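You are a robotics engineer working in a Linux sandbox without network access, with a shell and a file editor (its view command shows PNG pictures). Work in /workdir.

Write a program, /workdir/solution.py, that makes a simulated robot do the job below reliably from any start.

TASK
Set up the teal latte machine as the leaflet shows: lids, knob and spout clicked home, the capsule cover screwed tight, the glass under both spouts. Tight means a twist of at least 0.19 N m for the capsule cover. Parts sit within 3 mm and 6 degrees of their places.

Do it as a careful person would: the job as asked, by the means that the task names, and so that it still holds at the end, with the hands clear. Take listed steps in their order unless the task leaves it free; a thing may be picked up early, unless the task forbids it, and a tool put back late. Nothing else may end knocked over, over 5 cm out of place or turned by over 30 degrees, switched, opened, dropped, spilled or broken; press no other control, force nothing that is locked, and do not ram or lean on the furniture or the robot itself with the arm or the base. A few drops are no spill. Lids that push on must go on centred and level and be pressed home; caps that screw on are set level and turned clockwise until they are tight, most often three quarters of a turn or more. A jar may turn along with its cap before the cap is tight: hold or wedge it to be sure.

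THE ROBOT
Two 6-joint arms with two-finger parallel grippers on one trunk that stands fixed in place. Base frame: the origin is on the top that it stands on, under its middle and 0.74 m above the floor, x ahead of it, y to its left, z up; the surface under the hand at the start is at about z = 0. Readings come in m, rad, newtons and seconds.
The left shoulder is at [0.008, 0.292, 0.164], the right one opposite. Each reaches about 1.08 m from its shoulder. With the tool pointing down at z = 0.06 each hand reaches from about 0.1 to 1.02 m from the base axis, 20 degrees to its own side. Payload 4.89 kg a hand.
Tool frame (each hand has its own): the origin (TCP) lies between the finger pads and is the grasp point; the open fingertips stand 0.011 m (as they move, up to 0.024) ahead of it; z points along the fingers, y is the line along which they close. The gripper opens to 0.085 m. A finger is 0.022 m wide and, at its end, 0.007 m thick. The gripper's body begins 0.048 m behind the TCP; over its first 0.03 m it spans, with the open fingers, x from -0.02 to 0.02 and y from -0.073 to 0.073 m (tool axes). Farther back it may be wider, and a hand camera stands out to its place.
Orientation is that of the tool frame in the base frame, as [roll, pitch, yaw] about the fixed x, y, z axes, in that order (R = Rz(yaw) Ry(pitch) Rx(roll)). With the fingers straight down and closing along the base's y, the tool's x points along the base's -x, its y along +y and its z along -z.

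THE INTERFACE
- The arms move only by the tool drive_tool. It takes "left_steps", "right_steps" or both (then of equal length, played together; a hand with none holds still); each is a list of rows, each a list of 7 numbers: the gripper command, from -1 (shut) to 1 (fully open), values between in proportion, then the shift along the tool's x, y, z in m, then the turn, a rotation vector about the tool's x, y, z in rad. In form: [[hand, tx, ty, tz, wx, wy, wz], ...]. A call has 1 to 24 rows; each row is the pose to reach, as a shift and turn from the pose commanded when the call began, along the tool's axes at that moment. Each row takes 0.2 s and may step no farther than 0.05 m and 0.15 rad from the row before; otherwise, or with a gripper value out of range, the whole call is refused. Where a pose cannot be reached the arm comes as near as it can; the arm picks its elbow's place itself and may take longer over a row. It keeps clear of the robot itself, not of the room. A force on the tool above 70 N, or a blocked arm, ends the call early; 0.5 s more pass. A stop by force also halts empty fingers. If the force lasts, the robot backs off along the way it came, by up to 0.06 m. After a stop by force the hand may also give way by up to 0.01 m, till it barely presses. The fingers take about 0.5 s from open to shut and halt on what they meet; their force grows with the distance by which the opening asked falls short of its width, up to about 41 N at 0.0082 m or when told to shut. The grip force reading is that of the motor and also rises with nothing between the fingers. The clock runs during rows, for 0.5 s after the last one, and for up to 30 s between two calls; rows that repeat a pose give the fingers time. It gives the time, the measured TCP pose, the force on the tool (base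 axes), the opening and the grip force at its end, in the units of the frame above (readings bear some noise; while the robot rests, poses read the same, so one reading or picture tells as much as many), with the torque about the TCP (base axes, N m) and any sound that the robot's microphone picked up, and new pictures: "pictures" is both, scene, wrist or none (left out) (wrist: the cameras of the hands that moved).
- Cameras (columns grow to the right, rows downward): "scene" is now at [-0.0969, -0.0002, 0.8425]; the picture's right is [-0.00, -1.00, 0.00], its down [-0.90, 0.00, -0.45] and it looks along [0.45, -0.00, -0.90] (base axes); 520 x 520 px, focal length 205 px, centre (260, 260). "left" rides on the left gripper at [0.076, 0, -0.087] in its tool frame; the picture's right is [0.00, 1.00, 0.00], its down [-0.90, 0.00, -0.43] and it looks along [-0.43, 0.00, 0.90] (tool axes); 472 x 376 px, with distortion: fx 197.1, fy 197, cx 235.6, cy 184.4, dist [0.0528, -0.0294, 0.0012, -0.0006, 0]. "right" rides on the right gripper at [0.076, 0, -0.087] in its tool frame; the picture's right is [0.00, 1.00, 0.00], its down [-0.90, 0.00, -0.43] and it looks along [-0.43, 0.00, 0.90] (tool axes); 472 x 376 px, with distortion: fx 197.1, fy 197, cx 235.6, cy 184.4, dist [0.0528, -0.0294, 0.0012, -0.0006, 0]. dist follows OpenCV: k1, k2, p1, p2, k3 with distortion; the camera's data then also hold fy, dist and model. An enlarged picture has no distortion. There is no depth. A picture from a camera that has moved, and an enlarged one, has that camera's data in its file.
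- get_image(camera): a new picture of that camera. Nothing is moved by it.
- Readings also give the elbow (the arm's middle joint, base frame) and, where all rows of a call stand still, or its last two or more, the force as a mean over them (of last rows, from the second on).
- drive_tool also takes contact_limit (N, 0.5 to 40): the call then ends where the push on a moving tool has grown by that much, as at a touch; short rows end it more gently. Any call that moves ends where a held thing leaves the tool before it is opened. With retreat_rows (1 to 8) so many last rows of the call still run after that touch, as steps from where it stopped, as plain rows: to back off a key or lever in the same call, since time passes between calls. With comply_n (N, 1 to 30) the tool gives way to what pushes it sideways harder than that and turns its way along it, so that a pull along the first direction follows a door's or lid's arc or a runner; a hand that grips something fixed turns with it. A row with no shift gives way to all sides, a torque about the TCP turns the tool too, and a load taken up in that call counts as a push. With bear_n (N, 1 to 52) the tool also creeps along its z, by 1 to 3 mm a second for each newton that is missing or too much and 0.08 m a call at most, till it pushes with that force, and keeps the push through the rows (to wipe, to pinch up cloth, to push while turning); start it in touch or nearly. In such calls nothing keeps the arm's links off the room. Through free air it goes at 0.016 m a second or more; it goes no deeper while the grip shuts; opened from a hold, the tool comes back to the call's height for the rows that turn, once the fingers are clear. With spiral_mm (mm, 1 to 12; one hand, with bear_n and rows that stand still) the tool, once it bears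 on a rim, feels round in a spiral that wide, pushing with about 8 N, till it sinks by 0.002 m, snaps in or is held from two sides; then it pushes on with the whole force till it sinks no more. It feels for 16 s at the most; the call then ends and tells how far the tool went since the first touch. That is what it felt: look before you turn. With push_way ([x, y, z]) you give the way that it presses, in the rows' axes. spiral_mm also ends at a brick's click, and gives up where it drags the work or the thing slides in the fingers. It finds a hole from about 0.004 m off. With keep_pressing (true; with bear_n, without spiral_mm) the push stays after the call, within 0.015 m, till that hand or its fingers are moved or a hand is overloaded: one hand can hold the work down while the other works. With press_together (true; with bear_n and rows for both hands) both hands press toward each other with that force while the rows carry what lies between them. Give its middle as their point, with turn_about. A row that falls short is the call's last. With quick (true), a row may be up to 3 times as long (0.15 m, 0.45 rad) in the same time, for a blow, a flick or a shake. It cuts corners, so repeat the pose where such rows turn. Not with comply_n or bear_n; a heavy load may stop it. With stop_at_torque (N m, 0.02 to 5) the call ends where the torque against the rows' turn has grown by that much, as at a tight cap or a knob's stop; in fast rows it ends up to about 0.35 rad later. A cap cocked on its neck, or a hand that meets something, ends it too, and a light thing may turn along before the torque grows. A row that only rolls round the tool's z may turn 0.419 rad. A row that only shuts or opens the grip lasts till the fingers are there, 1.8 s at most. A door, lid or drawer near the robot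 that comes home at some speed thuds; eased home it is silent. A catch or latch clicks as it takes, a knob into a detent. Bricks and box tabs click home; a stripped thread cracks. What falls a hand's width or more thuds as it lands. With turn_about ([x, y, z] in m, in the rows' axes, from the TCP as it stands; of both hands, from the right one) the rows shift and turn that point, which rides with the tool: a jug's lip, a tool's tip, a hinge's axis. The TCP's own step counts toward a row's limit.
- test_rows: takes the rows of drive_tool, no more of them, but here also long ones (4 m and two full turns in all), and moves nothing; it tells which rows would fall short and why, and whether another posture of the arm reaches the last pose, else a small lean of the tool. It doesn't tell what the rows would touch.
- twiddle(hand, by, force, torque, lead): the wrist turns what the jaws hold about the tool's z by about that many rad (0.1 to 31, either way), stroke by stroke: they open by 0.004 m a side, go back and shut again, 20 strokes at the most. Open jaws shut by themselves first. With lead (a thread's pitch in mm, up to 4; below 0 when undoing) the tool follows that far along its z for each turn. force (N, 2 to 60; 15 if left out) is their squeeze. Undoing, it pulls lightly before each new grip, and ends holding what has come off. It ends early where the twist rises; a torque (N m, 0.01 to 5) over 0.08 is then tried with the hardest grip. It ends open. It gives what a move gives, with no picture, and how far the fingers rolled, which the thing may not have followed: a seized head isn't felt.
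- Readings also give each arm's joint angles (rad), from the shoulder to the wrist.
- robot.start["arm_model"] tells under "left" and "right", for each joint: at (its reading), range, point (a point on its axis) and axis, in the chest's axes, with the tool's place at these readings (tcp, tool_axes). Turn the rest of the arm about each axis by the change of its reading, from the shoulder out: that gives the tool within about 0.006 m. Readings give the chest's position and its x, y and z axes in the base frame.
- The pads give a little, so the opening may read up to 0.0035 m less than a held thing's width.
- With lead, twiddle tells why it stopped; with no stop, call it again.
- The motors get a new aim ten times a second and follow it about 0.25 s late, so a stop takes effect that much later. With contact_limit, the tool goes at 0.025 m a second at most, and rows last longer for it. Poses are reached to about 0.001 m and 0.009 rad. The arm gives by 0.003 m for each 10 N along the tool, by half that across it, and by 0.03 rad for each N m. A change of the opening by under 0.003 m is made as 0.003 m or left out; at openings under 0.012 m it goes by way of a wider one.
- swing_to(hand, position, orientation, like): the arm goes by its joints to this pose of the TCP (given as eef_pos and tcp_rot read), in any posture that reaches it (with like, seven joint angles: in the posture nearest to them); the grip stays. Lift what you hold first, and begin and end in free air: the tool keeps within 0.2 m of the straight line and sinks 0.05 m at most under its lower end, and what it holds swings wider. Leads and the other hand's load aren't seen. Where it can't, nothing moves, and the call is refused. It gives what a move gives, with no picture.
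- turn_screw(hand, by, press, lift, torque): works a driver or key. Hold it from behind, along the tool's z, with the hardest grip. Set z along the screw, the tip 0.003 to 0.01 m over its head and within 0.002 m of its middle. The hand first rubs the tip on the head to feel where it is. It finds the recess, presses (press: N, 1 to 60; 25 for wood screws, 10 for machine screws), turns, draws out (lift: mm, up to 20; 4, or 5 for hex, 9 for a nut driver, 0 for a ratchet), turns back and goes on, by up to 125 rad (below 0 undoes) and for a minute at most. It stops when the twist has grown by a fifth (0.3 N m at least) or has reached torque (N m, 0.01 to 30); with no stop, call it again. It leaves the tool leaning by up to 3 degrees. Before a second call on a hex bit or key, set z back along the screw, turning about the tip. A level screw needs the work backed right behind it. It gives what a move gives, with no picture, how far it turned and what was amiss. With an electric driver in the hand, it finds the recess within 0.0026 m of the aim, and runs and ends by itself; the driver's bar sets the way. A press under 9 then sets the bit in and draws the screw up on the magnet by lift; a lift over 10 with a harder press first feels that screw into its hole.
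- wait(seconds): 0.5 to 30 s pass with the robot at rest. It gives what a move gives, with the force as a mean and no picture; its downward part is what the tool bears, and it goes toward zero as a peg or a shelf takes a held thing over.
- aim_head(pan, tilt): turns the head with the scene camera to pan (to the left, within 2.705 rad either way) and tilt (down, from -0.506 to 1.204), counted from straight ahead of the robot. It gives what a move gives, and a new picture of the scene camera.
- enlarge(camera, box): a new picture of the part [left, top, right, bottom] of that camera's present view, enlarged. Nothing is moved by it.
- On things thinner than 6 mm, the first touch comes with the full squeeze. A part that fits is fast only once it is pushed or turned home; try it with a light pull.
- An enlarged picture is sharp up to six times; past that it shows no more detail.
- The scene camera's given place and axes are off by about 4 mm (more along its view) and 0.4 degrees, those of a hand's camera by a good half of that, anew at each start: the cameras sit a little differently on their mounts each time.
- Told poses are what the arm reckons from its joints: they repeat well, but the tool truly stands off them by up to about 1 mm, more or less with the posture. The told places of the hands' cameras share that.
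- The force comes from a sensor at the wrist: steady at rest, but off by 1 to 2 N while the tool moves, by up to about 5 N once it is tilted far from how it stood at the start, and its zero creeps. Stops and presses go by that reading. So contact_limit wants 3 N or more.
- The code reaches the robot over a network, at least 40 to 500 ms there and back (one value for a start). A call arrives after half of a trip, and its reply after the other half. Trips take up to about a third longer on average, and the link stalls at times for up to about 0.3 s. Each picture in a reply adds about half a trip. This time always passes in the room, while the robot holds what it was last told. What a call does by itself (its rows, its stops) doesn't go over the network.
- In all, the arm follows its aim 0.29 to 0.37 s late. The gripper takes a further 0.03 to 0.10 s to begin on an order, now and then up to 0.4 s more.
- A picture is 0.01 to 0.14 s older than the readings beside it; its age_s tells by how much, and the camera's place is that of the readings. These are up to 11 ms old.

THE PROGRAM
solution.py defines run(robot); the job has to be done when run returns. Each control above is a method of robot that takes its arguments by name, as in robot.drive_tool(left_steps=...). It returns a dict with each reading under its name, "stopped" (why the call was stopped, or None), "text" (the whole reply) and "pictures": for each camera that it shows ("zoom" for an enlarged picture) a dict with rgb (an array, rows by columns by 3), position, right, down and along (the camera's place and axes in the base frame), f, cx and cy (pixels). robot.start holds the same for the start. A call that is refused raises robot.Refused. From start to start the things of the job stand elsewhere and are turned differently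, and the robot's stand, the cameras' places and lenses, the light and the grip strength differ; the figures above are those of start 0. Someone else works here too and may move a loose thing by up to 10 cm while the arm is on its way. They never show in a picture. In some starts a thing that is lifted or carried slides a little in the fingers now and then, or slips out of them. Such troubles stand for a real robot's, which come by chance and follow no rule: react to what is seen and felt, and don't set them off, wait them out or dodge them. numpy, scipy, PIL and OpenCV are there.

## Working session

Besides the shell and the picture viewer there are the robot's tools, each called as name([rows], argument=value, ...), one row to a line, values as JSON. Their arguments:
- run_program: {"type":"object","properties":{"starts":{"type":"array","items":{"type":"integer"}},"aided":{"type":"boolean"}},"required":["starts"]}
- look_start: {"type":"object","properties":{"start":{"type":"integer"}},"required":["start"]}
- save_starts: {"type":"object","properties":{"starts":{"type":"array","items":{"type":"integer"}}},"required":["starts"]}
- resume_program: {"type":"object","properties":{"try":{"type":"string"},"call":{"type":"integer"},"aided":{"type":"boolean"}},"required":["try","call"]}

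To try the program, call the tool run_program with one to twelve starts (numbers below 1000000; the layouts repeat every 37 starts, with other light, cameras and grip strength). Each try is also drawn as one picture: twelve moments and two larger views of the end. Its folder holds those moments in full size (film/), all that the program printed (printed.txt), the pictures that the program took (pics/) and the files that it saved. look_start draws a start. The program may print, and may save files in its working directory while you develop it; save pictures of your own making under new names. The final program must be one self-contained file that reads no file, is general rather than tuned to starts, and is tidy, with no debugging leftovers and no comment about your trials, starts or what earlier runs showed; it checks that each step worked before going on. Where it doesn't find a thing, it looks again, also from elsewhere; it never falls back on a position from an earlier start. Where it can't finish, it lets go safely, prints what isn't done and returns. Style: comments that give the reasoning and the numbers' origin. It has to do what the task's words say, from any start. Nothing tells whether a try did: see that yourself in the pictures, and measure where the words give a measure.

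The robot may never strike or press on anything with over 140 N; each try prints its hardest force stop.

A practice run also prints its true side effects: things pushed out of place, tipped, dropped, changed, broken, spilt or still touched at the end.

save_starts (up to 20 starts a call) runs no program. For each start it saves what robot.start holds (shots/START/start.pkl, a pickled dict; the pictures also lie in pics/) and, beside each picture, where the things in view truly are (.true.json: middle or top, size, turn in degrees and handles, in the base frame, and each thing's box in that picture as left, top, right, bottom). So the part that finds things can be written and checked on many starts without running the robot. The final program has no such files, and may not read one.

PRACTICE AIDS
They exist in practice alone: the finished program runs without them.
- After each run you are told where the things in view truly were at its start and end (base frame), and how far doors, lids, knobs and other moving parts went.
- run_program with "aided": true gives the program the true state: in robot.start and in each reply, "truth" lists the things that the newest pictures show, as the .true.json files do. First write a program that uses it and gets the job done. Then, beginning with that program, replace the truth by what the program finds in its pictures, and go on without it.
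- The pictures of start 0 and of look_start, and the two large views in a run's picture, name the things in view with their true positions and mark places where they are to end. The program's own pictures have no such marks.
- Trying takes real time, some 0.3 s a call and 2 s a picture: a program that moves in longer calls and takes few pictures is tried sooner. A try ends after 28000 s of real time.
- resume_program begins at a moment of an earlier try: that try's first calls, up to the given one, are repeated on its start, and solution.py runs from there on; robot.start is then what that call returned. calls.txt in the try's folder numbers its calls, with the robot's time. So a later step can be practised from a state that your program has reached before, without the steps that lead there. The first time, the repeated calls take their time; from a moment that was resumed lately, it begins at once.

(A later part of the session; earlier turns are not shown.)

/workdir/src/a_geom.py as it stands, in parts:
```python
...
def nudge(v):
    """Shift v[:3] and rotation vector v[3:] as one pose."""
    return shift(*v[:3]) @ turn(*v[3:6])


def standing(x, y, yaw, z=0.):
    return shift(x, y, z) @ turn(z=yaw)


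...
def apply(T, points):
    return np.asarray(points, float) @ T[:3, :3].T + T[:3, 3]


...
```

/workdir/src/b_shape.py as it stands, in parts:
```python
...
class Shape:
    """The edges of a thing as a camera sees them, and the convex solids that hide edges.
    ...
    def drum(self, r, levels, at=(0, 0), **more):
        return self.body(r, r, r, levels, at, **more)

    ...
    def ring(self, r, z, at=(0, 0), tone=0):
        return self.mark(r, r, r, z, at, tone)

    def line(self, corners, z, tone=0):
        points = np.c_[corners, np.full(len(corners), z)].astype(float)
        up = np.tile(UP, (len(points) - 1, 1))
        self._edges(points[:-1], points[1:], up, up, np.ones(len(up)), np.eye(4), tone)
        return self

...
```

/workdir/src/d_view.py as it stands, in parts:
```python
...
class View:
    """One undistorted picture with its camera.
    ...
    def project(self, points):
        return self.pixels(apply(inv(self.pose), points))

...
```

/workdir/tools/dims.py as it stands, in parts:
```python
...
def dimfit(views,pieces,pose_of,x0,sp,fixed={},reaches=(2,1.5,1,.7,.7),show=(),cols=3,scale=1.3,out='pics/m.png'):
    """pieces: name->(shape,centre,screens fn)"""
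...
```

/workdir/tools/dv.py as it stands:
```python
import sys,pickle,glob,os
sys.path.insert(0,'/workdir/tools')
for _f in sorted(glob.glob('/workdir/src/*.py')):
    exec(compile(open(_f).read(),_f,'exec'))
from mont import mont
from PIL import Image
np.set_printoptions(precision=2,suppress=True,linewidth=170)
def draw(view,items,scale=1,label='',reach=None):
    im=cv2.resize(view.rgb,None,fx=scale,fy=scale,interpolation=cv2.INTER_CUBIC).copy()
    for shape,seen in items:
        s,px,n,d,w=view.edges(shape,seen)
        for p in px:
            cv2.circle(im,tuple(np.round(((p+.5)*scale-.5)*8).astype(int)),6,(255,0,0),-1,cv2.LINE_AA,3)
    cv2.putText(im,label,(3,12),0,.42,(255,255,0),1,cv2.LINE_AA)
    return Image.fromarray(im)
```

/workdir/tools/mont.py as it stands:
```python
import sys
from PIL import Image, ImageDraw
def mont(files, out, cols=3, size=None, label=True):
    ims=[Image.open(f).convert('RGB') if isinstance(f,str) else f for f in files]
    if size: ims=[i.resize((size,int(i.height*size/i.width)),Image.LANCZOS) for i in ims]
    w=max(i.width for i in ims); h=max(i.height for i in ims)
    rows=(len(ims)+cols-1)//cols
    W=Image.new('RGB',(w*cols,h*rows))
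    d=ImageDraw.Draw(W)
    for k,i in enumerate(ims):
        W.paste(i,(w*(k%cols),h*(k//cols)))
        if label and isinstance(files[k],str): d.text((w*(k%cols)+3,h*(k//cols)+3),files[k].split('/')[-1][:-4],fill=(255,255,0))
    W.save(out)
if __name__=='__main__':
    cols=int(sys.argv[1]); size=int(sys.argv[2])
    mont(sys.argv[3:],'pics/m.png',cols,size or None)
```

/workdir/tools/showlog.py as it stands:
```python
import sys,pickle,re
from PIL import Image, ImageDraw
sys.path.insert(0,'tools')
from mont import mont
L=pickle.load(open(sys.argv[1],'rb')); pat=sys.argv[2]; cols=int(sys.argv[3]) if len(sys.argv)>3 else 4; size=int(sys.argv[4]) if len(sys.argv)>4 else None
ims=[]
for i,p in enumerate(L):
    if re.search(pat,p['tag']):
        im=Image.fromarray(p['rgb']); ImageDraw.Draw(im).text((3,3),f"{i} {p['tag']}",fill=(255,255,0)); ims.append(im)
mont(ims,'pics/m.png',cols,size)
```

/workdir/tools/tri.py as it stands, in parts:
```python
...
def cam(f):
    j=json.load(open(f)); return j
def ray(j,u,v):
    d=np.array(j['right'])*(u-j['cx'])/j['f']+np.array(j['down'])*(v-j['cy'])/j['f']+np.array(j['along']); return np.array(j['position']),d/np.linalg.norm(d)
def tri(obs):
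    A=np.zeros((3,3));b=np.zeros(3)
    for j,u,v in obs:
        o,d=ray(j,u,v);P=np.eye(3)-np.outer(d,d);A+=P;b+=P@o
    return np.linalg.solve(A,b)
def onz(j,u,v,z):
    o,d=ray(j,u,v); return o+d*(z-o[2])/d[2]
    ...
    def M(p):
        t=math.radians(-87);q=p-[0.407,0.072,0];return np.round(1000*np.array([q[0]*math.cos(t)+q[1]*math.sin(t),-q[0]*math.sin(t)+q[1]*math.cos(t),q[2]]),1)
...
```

run_program(starts=[6], aided=true)

```text
start 6: the program ran to its end; ended at 60 s after 47 calls; force stops 0; side effects: none; picture: runs/005_start6/film.png
truly, at the start (base frame, m): teal latte machine middle [0.395, 0.083, 0.092], turned -90.0 degrees; small drip tray middle [0.231, 0.304, 0.012], turned 171.0 degrees; drip grid middle [0.216, 0.191, 0.007], turned -106.0 degrees; tall water tank middle [0.4, 0.317, 0.07], turned 168.0 degrees; purple coffee capsule middle [0.206, -0.183, 0.013], turned 61.0 degrees; short milk container middle [0.438, -0.155, 0.048], turned 18.0 degrees; suction tube middle [0.308, -0.223, 0.069], turned -81.0 degrees; latte glass middle [0.239, 0.1, 0.038], turned 100.0 degrees; water tank lid middle [0.476, 0.439, 0.013], turned 4.0 degrees; capsule cover middle [0.154, 0.083, 0.023], turned 56.0 degrees; frothing lid middle [0.156, -0.03, 0.015], turned 43.0 degrees; froth knob middle [0.376, -0.26, 0.011], turned 161.0 degrees; milk spout middle [0.297, -0.151, 0.038], turned -81.0 degrees; leaflet middle [0.624, 0.08, 0.233], turned -90.0 degrees; letter d middle [0.443, -0.396, 0.038], turned -90.0 degrees; letter h middle [0.387, -0.396, 0.038], turned -90.0 degrees
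truly, at the end (base frame, m): teal latte machine middle [0.395, 0.083, 0.092], turned -90.0 degrees; small drip tray middle [0.231, 0.304, 0.012], turned 171.0 degrees; drip grid middle [0.216, 0.191, 0.007], turned -106.0 degrees; tall water tank middle [0.4, 0.317, 0.07], turned 168.0 degrees; purple coffee capsule middle [0.206, -0.183, 0.013], turned 61.0 degrees; short milk container middle [0.438, -0.155, 0.048], turned 18.0 degrees; suction tube middle [0.308, -0.223, 0.069], turned -81.0 degrees; latte glass middle [0.272, 0.016, 0.038], turned 102.0 degrees; water tank lid middle [0.476, 0.439, 0.013], turned 4.0 degrees; capsule cover middle [0.154, 0.083, 0.023], turned 56.0 degrees; frothing lid middle [0.156, -0.03, 0.015], turned 43.0 degrees; froth knob middle [0.376, -0.26, 0.011], turned 161.0 degrees; milk spout middle [0.297, -0.151, 0.038], turned -81.0 degrees; drying block middle [0.301, -0.177, 0.018], turned -81.0 degrees; leaflet middle [0.624, 0.08, 0.233], turned -90.0 degrees
8  0.1  -0.12] F [-0.3, -0.9, 0.1] M [0.08, -0.09, 0.11] w 0.0853 ff 0.0 stop=None []
t=22.9 right ->[ 0.33 -0.3   0.35] err [ 1.2 -0.6 -1.9] rot [ 0.61 -0.4   0.27] F [-0.1, 0.0, 0.2] M [-0.02, -0.02, -0.02] w 0.0853 ff 0.0 stop=None []
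t=26.9 right ->[ 0.2  -0.2   0.33] err [-0.1  0.1  0.8] rot [-0.38  0.24 -0.21] F [-1.0, 0.4, 0.3] M [-0.08, -0.08, -0.09] w 0.0853 ff 0.0 stop=None []
t=29.1 right ->[ 0.28 -0.12  0.33] err [ 0.5 -0.1 -0.2] rot [0.22 0.12 0.09] F [-0.7, 0.6, -0.5] M [-0.06, 0.05, -0.03] w 0.0853 ff 0.0 stop=None []
t=34.3 right ->[ 0.33 -0.3   0.35] err [-0.5  0.3  0.1] rot [ 0.03 -0.23 -0.21] F [-0.3, -0.2, -0.4] M [0.02, -0.06, -0.01] w 0.0853 ff 0.0 stop=None []
t=36.8 right ->[ 0.271 -0.029  0.189] err [-1.1 -1.6 -0.2] rot [-0.25  0.48 -0.05] F [-0.6, -0.8, 0.5] M [-0.01, -0.06, 0.1] w 0.0853 ff 0.1 stop=None []
t=38.8 right ->[ 0.3512 -0.0749  0.1716] err [ 0.7  1.2 -0.1] rot [ 0.39 -0.12  0.45] F [-1.5, 0.1, -0.1] M [-0.05, -0.07, -0.13] w 0.0853 ff 0.0 stop=None []
t=42.2 right ->[ 0.33 -0.3   0.35] err [-2.3  0.9  1.4] rot [-0.43 -0.4   0.03] F [-0.1, -0.1, -0.3] M [0.01, -0.01, -0.04] w 0.0853 ff 0.0 stop=None []
t=44.2 left ->[0.239 0.1   0.3  ] err [-1.2  0.1  0.1] rot [ 0.32 -0.06  0.03] F [0.1, 0.6, 0.1] M [-0.09, 0.01, 0.0] w 0.0853 ff 0.0 stop=None []
t=45.5 left ->[0.239 0.1   0.176] err [ 0.9 -0.3  0. ] rot [-0.09  0.29  0.02] F [0.2, 0.1, 0.3] M [0.0, 0.03, 0.02] w 0.0853 ff 0.1 stop=None []
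t=46.8 left ->[0.239 0.1   0.116] err [-0.3  0.1 -0.5] rot [-0.09 -0.29 -0.02] F [0.4, -0.2, 0.0] M [0.03, 0.03, 0.01] w 0.0853 ff 0.0 stop=None []
t=47.8 left ->[0.239  0.1    0.0779] err [ 0.4 -0.3  1.1] rot [-0.21  0.11 -0.02] F [0.0, 0.4, 0.3] M [-0.05, -0.01, 0.0] w 0.0853 ff 0.1 stop=None []
t=49.3 left ->[0.239  0.1    0.0779] err [ 0.3 -0.3 -0.9] rot [0.21 0.17 0.03] F [-0.1, 0.2, 0.4] M [-0.03, -0.01, 0.02] w 0.0513 ff 0.0 stop=None []
t=51.5 left ->[0.239 0.1   0.36 ] err [-1.4  0.3  0.2] rot [-0.32 -0.29 -0.03] F [0.1, 0.0, -0.4] M [-0.01, 0.02, -0.01] w 0.0513 ff 0.0 stop=None []
t=52.6 left ->[0.28 0.08 0.36] err [ 0.   0.5 -0.7] rot [ 0.32 -0.06 -0.02] F [-0.4, 0.3, 0.2] M [-0.06, -0.07, -0.01] w 0.0513 ff 0.0 stop=None []
t=56.1 right ->[ 0.28   -0.0288  0.3503] err [1.  0.2 0.8] rot [-0.04  0.39 -0.18] F [-1.0, -0.3, 0.6] M [-0.12, -0.03, -0.08] w 0.0853 ff 0.1 stop=None []
t=59.4 left ->[0.28 0.08 0.36] err [ 0.  -0.3  0.2] rot [ 0.23  0.26 -0.13] F [-0.5, 0.1, 0.1] M [-0.02, -0.08, 0.0] w 0.0513 ff 0.0 stop=None []
```

```bash
cd /workdir; grep -E "REP" runs/005_start6/printed.txt; grep '^t=' runs/005_start6/printed.txt | grep -v "stop=None" | cut -c1-300; python3 tools/showlog.py runs/005_start6/log.pkl '.' 4
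```

```text
REP [0, 0, 0] [-0.5  0.1 -0.2] [ 0.13  0.17 -0.07] 4.5
REP [0, 0, 0] [-0.5  0.1 -0.2] [ 0.13  0.17 -0.07] 5.5
REP [0.0003, 0, 0] [-0.8  0.1 -0.2] [ 0.13  0.17 -0.07] 6.4
REP [0.0003, 0, 0] [-0.1 -0.2 -0.1] [ 0.13  0.17 -0.07] 7.3
REP [0.0003, 0, 0] [-0.4 -0.2 -0.2] [ 0.13  0.17 -0.07] 8.3
REP [0.001, 0, 0] [-0.1  -0.5  -0.01] [ 0.13  0.17 -0.07] 9.2
REP [-0.001, 0, 0] [-0.3  0.1  0.1] [ 0.13  0.17 -0.07] 10.1
REP [0, 0, 0.002] [-0.09 -0.    0.3 ] [ 0.13  0.17 -0.07] 11.0
REP [0, 0, 0.002] [-0.19 -0.31  0.4 ] [ 0.13  0.17 -0.07] 11.9
REP [0, 0, 0.02] [-0.33 -0.04 -0.3 ] [ 0.13  0.17 -0.07] 12.9
REP [0, 0, 0] [-0.23 -0.04 -0.  ] [ 0.13  0.17 -0.07] 13.8
REP [0, 0, -0.02] [ 0.11 -0.01 -0.  ] [ 0.13  0.17 -0.07] 14.7
REP [0, 0.02, 0] [-0.18  0.29 -0.27] [ 0.24  0.17 -0.07] 15.6
REP [0, 0, 0] [ 0.02  0.19 -0.17] [ 0.13  0.17 -0.07] 16.6
REP [0, -0.0005, 0] [-0.18 -0.21 -0.07] [ 0.13  0.17 -0.07] 17.5
REP [0, -0.0005, 0] [-0.18  0.29 -0.07] [ 0.13  0.17 -0.07] 18.4
```

View /workdir/pics/m.png

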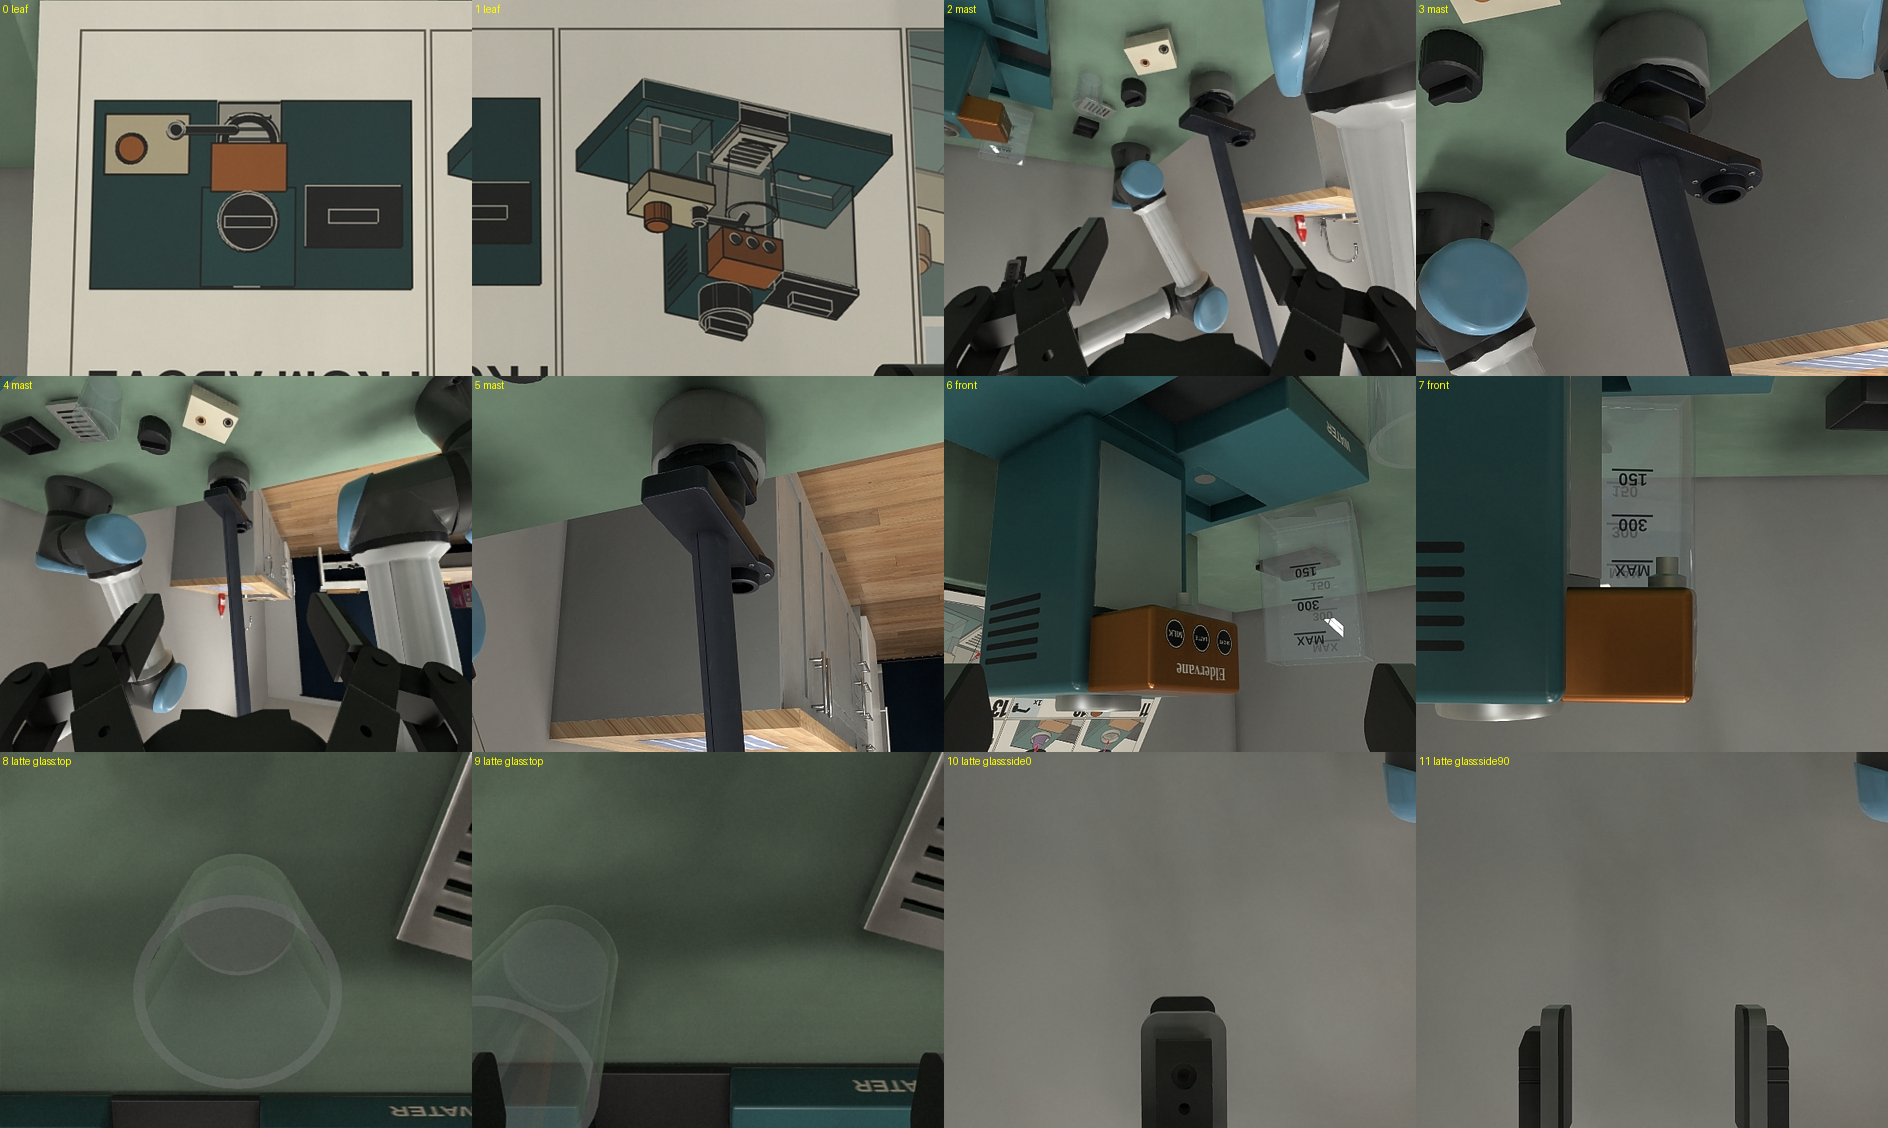

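```bash
cd /workdir
cat > dev/m5.py <<'EOF'
exec(open('/workdir/tools/dv.py').read()); exec(open('/workdir/tools/dims.py').read())
from tri import tri,onz,ray
L=pickle.load(open('runs/005_start6/log.pkl','rb'))
a,b=L[3],L[5]
for k,(p,q) in {'bracket front top R':((1567-1416,153),(641-472,497-376)),'bracket front top L':((1583-1416,128),(683-472,470-376)),'pole foot':((1660-1416,160),(710-472,535-376)),'pole':((1700-1416,370),(722-472,700-376)),'knob':((1722-1416,190),(744-472,586-376)),'foot top':((1650-1416,62),(708-472,452-376))}.items():
    print(k,tri([(a,*p),(b,*q)])*1e3)
print('foot', onz(b,652-472,415-376,0)*1e3,onz(b,765-472,415-376,0)*1e3,onz(b,708-472,390-376,0)*1e3)
def ony(j,u,v,y):
    o,d=ray(j,u,v); return (o+d*(y-o[1])/d[1])*1e3
print('pole edges',ony(a,1641-1416,165,0),ony(a,1678-1416,155,0),ony(a,1688-1416,370,0),ony(a,1728-1416,370,0), 'bracket',ony(a,1566-1416,150,0),ony(a,1763-1416,170,0))
c=L[2]; print('pole hi',ony(c,1255-944,330,0),ony(c,1272-944,330,0))
c=L[7]
for n,(u,v,y) in {'nozzle tip':(1667,557,.08),'nozzle L':(1657,560,.08),'nozzle R':(1677,560,.08),'collar':(1648,576,.08),'head bottom front':(1693,588,.046),'head top front':(1693,702,.046),'tower front':(1565,650,.0385)}.items():
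    print(n,ony(c,u-1416,v-376,y)-[395,0,0])
p=L[8]; V=[View(p,np.zeros(6))]; M=standing(.239,.1,0)
def pose_of(x,j,world): return M if world else inv(V[j].pose)@M@nudge(x[:6])
P={'out':(Shape(True).ring(27.5,76,tone=1),(0,0,76),[]),'in':(Shape(True).ring(24.5,76,tone=-1),(0,0,76),[]),'body':(Shape(True).drum(27.5,[(0,4.5),(76,0)],sharp_above=120),(0,0,0),[]),'floor':(Shape(True).ring(20.5,8),(0,0,8),[])}
x0,q,e=fit([(V[0],s,lambda x:pose_of(x,0,False)) for s,c,_ in P.values()],np.zeros(6),[.003]*3+[.002]*3,(4,3,2))
x,q,ims=dimfit(V,P,pose_of,x0,[.003]*3+[.002]*3,{'out':'xyzab','in':'z','body':'xyzab','floor':'xy'},show=(0,),out=None,scale=1.5); print(x*1e3,q)
L4=pickle.load(open('runs/004_start5/log.pkl','rb'))
def boost(im):
    a=np.array(im).astype(float); return Image.fromarray(np.clip((a-np.median(a))*2.5+128,0,255).astype(np.uint8))
mont([boost(ims[0]),boost(Image.fromarray(L4[13]['rgb']).resize((708,564))),boost(Image.fromarray(L4[15]['rgb']).resize((708,564)))],'pics/m.png',3)
EOF
python3 dev/m5.py
```

```text
bracket front top R [ 70.11  26.25 102.95]
bracket front top L [ 78.5  -11.61  98.9 ]
pole foot [-9.48  2.12 99.24]
pole [-22.81  -8.05 263.73]
knob [-69.51  -9.83 121.93]
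foot top [-2.86  0.13 12.14]
foot [36.6  38.62  0.  ] [  3.31 -53.48   0.  ] [ 47.11 -18.     0.  ]
pole edges [ 13.45   0.   112.75] [-28.95   0.    91.27] [-23.59   0.   282.59] [-67.96   0.   280.3 ] bracket [ 85.83   0.   119.75] [-141.99    0.     75.85]
pole hi [-75.69   0.   501.96] [-123.43    0.    511.76]
nozzle tip [-34.62  80.   127.47]
nozzle L [-30.92  80.   128.56]
nozzle R [-38.32  80.   128.59]
collar [-27.57  80.   134.47]
head bottom front [-45.05  46.   139.26]
head top front [-45.04  46.   175.88]
tower front [ -4.91  38.5  158.85]
out        [-0. -0. 76.] half [27.42 27.42] err [0. 0. 0.] met 0.80
in         [-0.01 -0.   76.  ] half [24.34 24.38] err [0.15 0.15 0.  ] met 0.84
body       [ 0. -0.  0.] half [27.43 27.42] err [0. 0. 0.] met 0.60
floor      [0.   0.   7.62] half [19.45 19.98] err [0.   0.   0.91] met 0.49
[ 1.61 -0.52  1.   -0.08 -0.4   0.05] 0.72769831884117
```

View /workdir/pics/m.png

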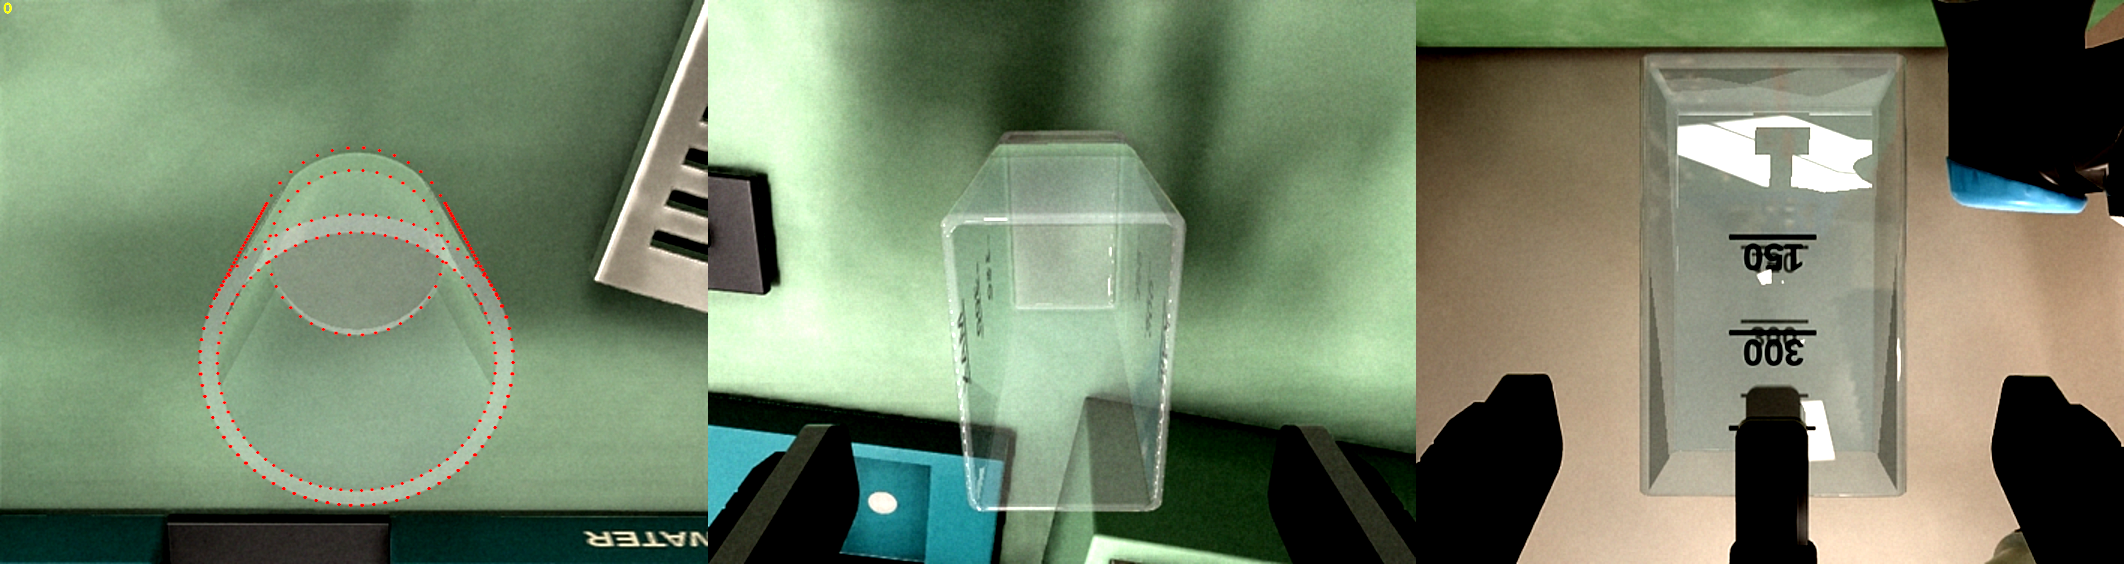

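```bash
cd /workdir
cat > dev/m6.py <<'EOF'
exec(open('/workdir/tools/dv.py').read())
import json
ims=[[],[]]
for i in range(12):
    S=pickle.load(open(f'shots/{i}/start.pkl','rb')); t=[t for t in json.load(open(f'shots/{i}/pics/000_scene.true.json'))['things'] if t['name']=='leaflet'][0]
    F=standing(*t['centre'][:2],t['yaw']*DEG); v=View(S['pictures']['scene'],np.zeros(6))
    for k,z in enumerate((0,.1)):
        u,w=np.meshgrid(np.arange(-800,900,1.8),np.arange(250,-800,-1.8))
        px=v.project(apply(F,np.dstack([u*MM,w*MM,u*0+z]))).astype(np.float32); ims[k].append(cv2.remap(v.rgb,px,None,cv2.INTER_CUBIC))
out=[]
for I in ims:
    im=np.median(I,0).astype(np.uint8)
    for k in range(-800,900,100): x=int((k+800)/1.8); cv2.line(im,(x,0),(x,im.shape[0]),(255,0,0),1); cv2.putText(im,str(k),(x+1,10),0,.35,(255,255,0))
    for k in range(200,-800,-100): y=int((250-k)/1.8); cv2.line(im,(0,y),(im.shape[1],y),(255,0,0),1); cv2.putText(im,str(k),(1,y-2),0,.35,(255,255,0))
    out.append(Image.fromarray(im))
mont(out,'pics/m.png',2)
from tri import *
j=cam('runs/002_start5/pics/001_zoom.json'); F=inv(standing(.624,.03,-90*DEG))
for n,(u,v,z) in dict(BL=(55,437,.1),BR=(477,431,.1),TL=(7,96,.365),TR=(506,92,.365),rFL=(48,446,.1),rFR=(487,441,.1),rfootL=(68,506,0),rfootR=(478,500,0)).items(): print(n,apply(F,onz(j,u,v,z))*1e3)
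j=cam('shots/0/pics/000_scene.json'); F=inv(standing(.624,-.07,-90*DEG)); print('skirting',apply(F,onz(j,180,370,-.74))*1e3,apply(F,onz(j,150,515,-.74))*1e3)
EOF
python3 dev/m6.py
```

```text
BL [-208.89  -93.26  100.  ]
BR [213.43 -93.58 100.  ]
TL [-204.44   50.8   365.  ]
TR [212.13  48.43 365.  ]
rFL [-214.56 -104.59  100.  ]
rFR [ 222.02 -106.55  100.  ]
rfootL [-216.26 -105.85    0.  ]
rfootR [ 228.58 -106.32    0.  ]
skirting [-614.44 -768.25 -740.  ] [ -657.35 -1448.95  -740.  ]
```

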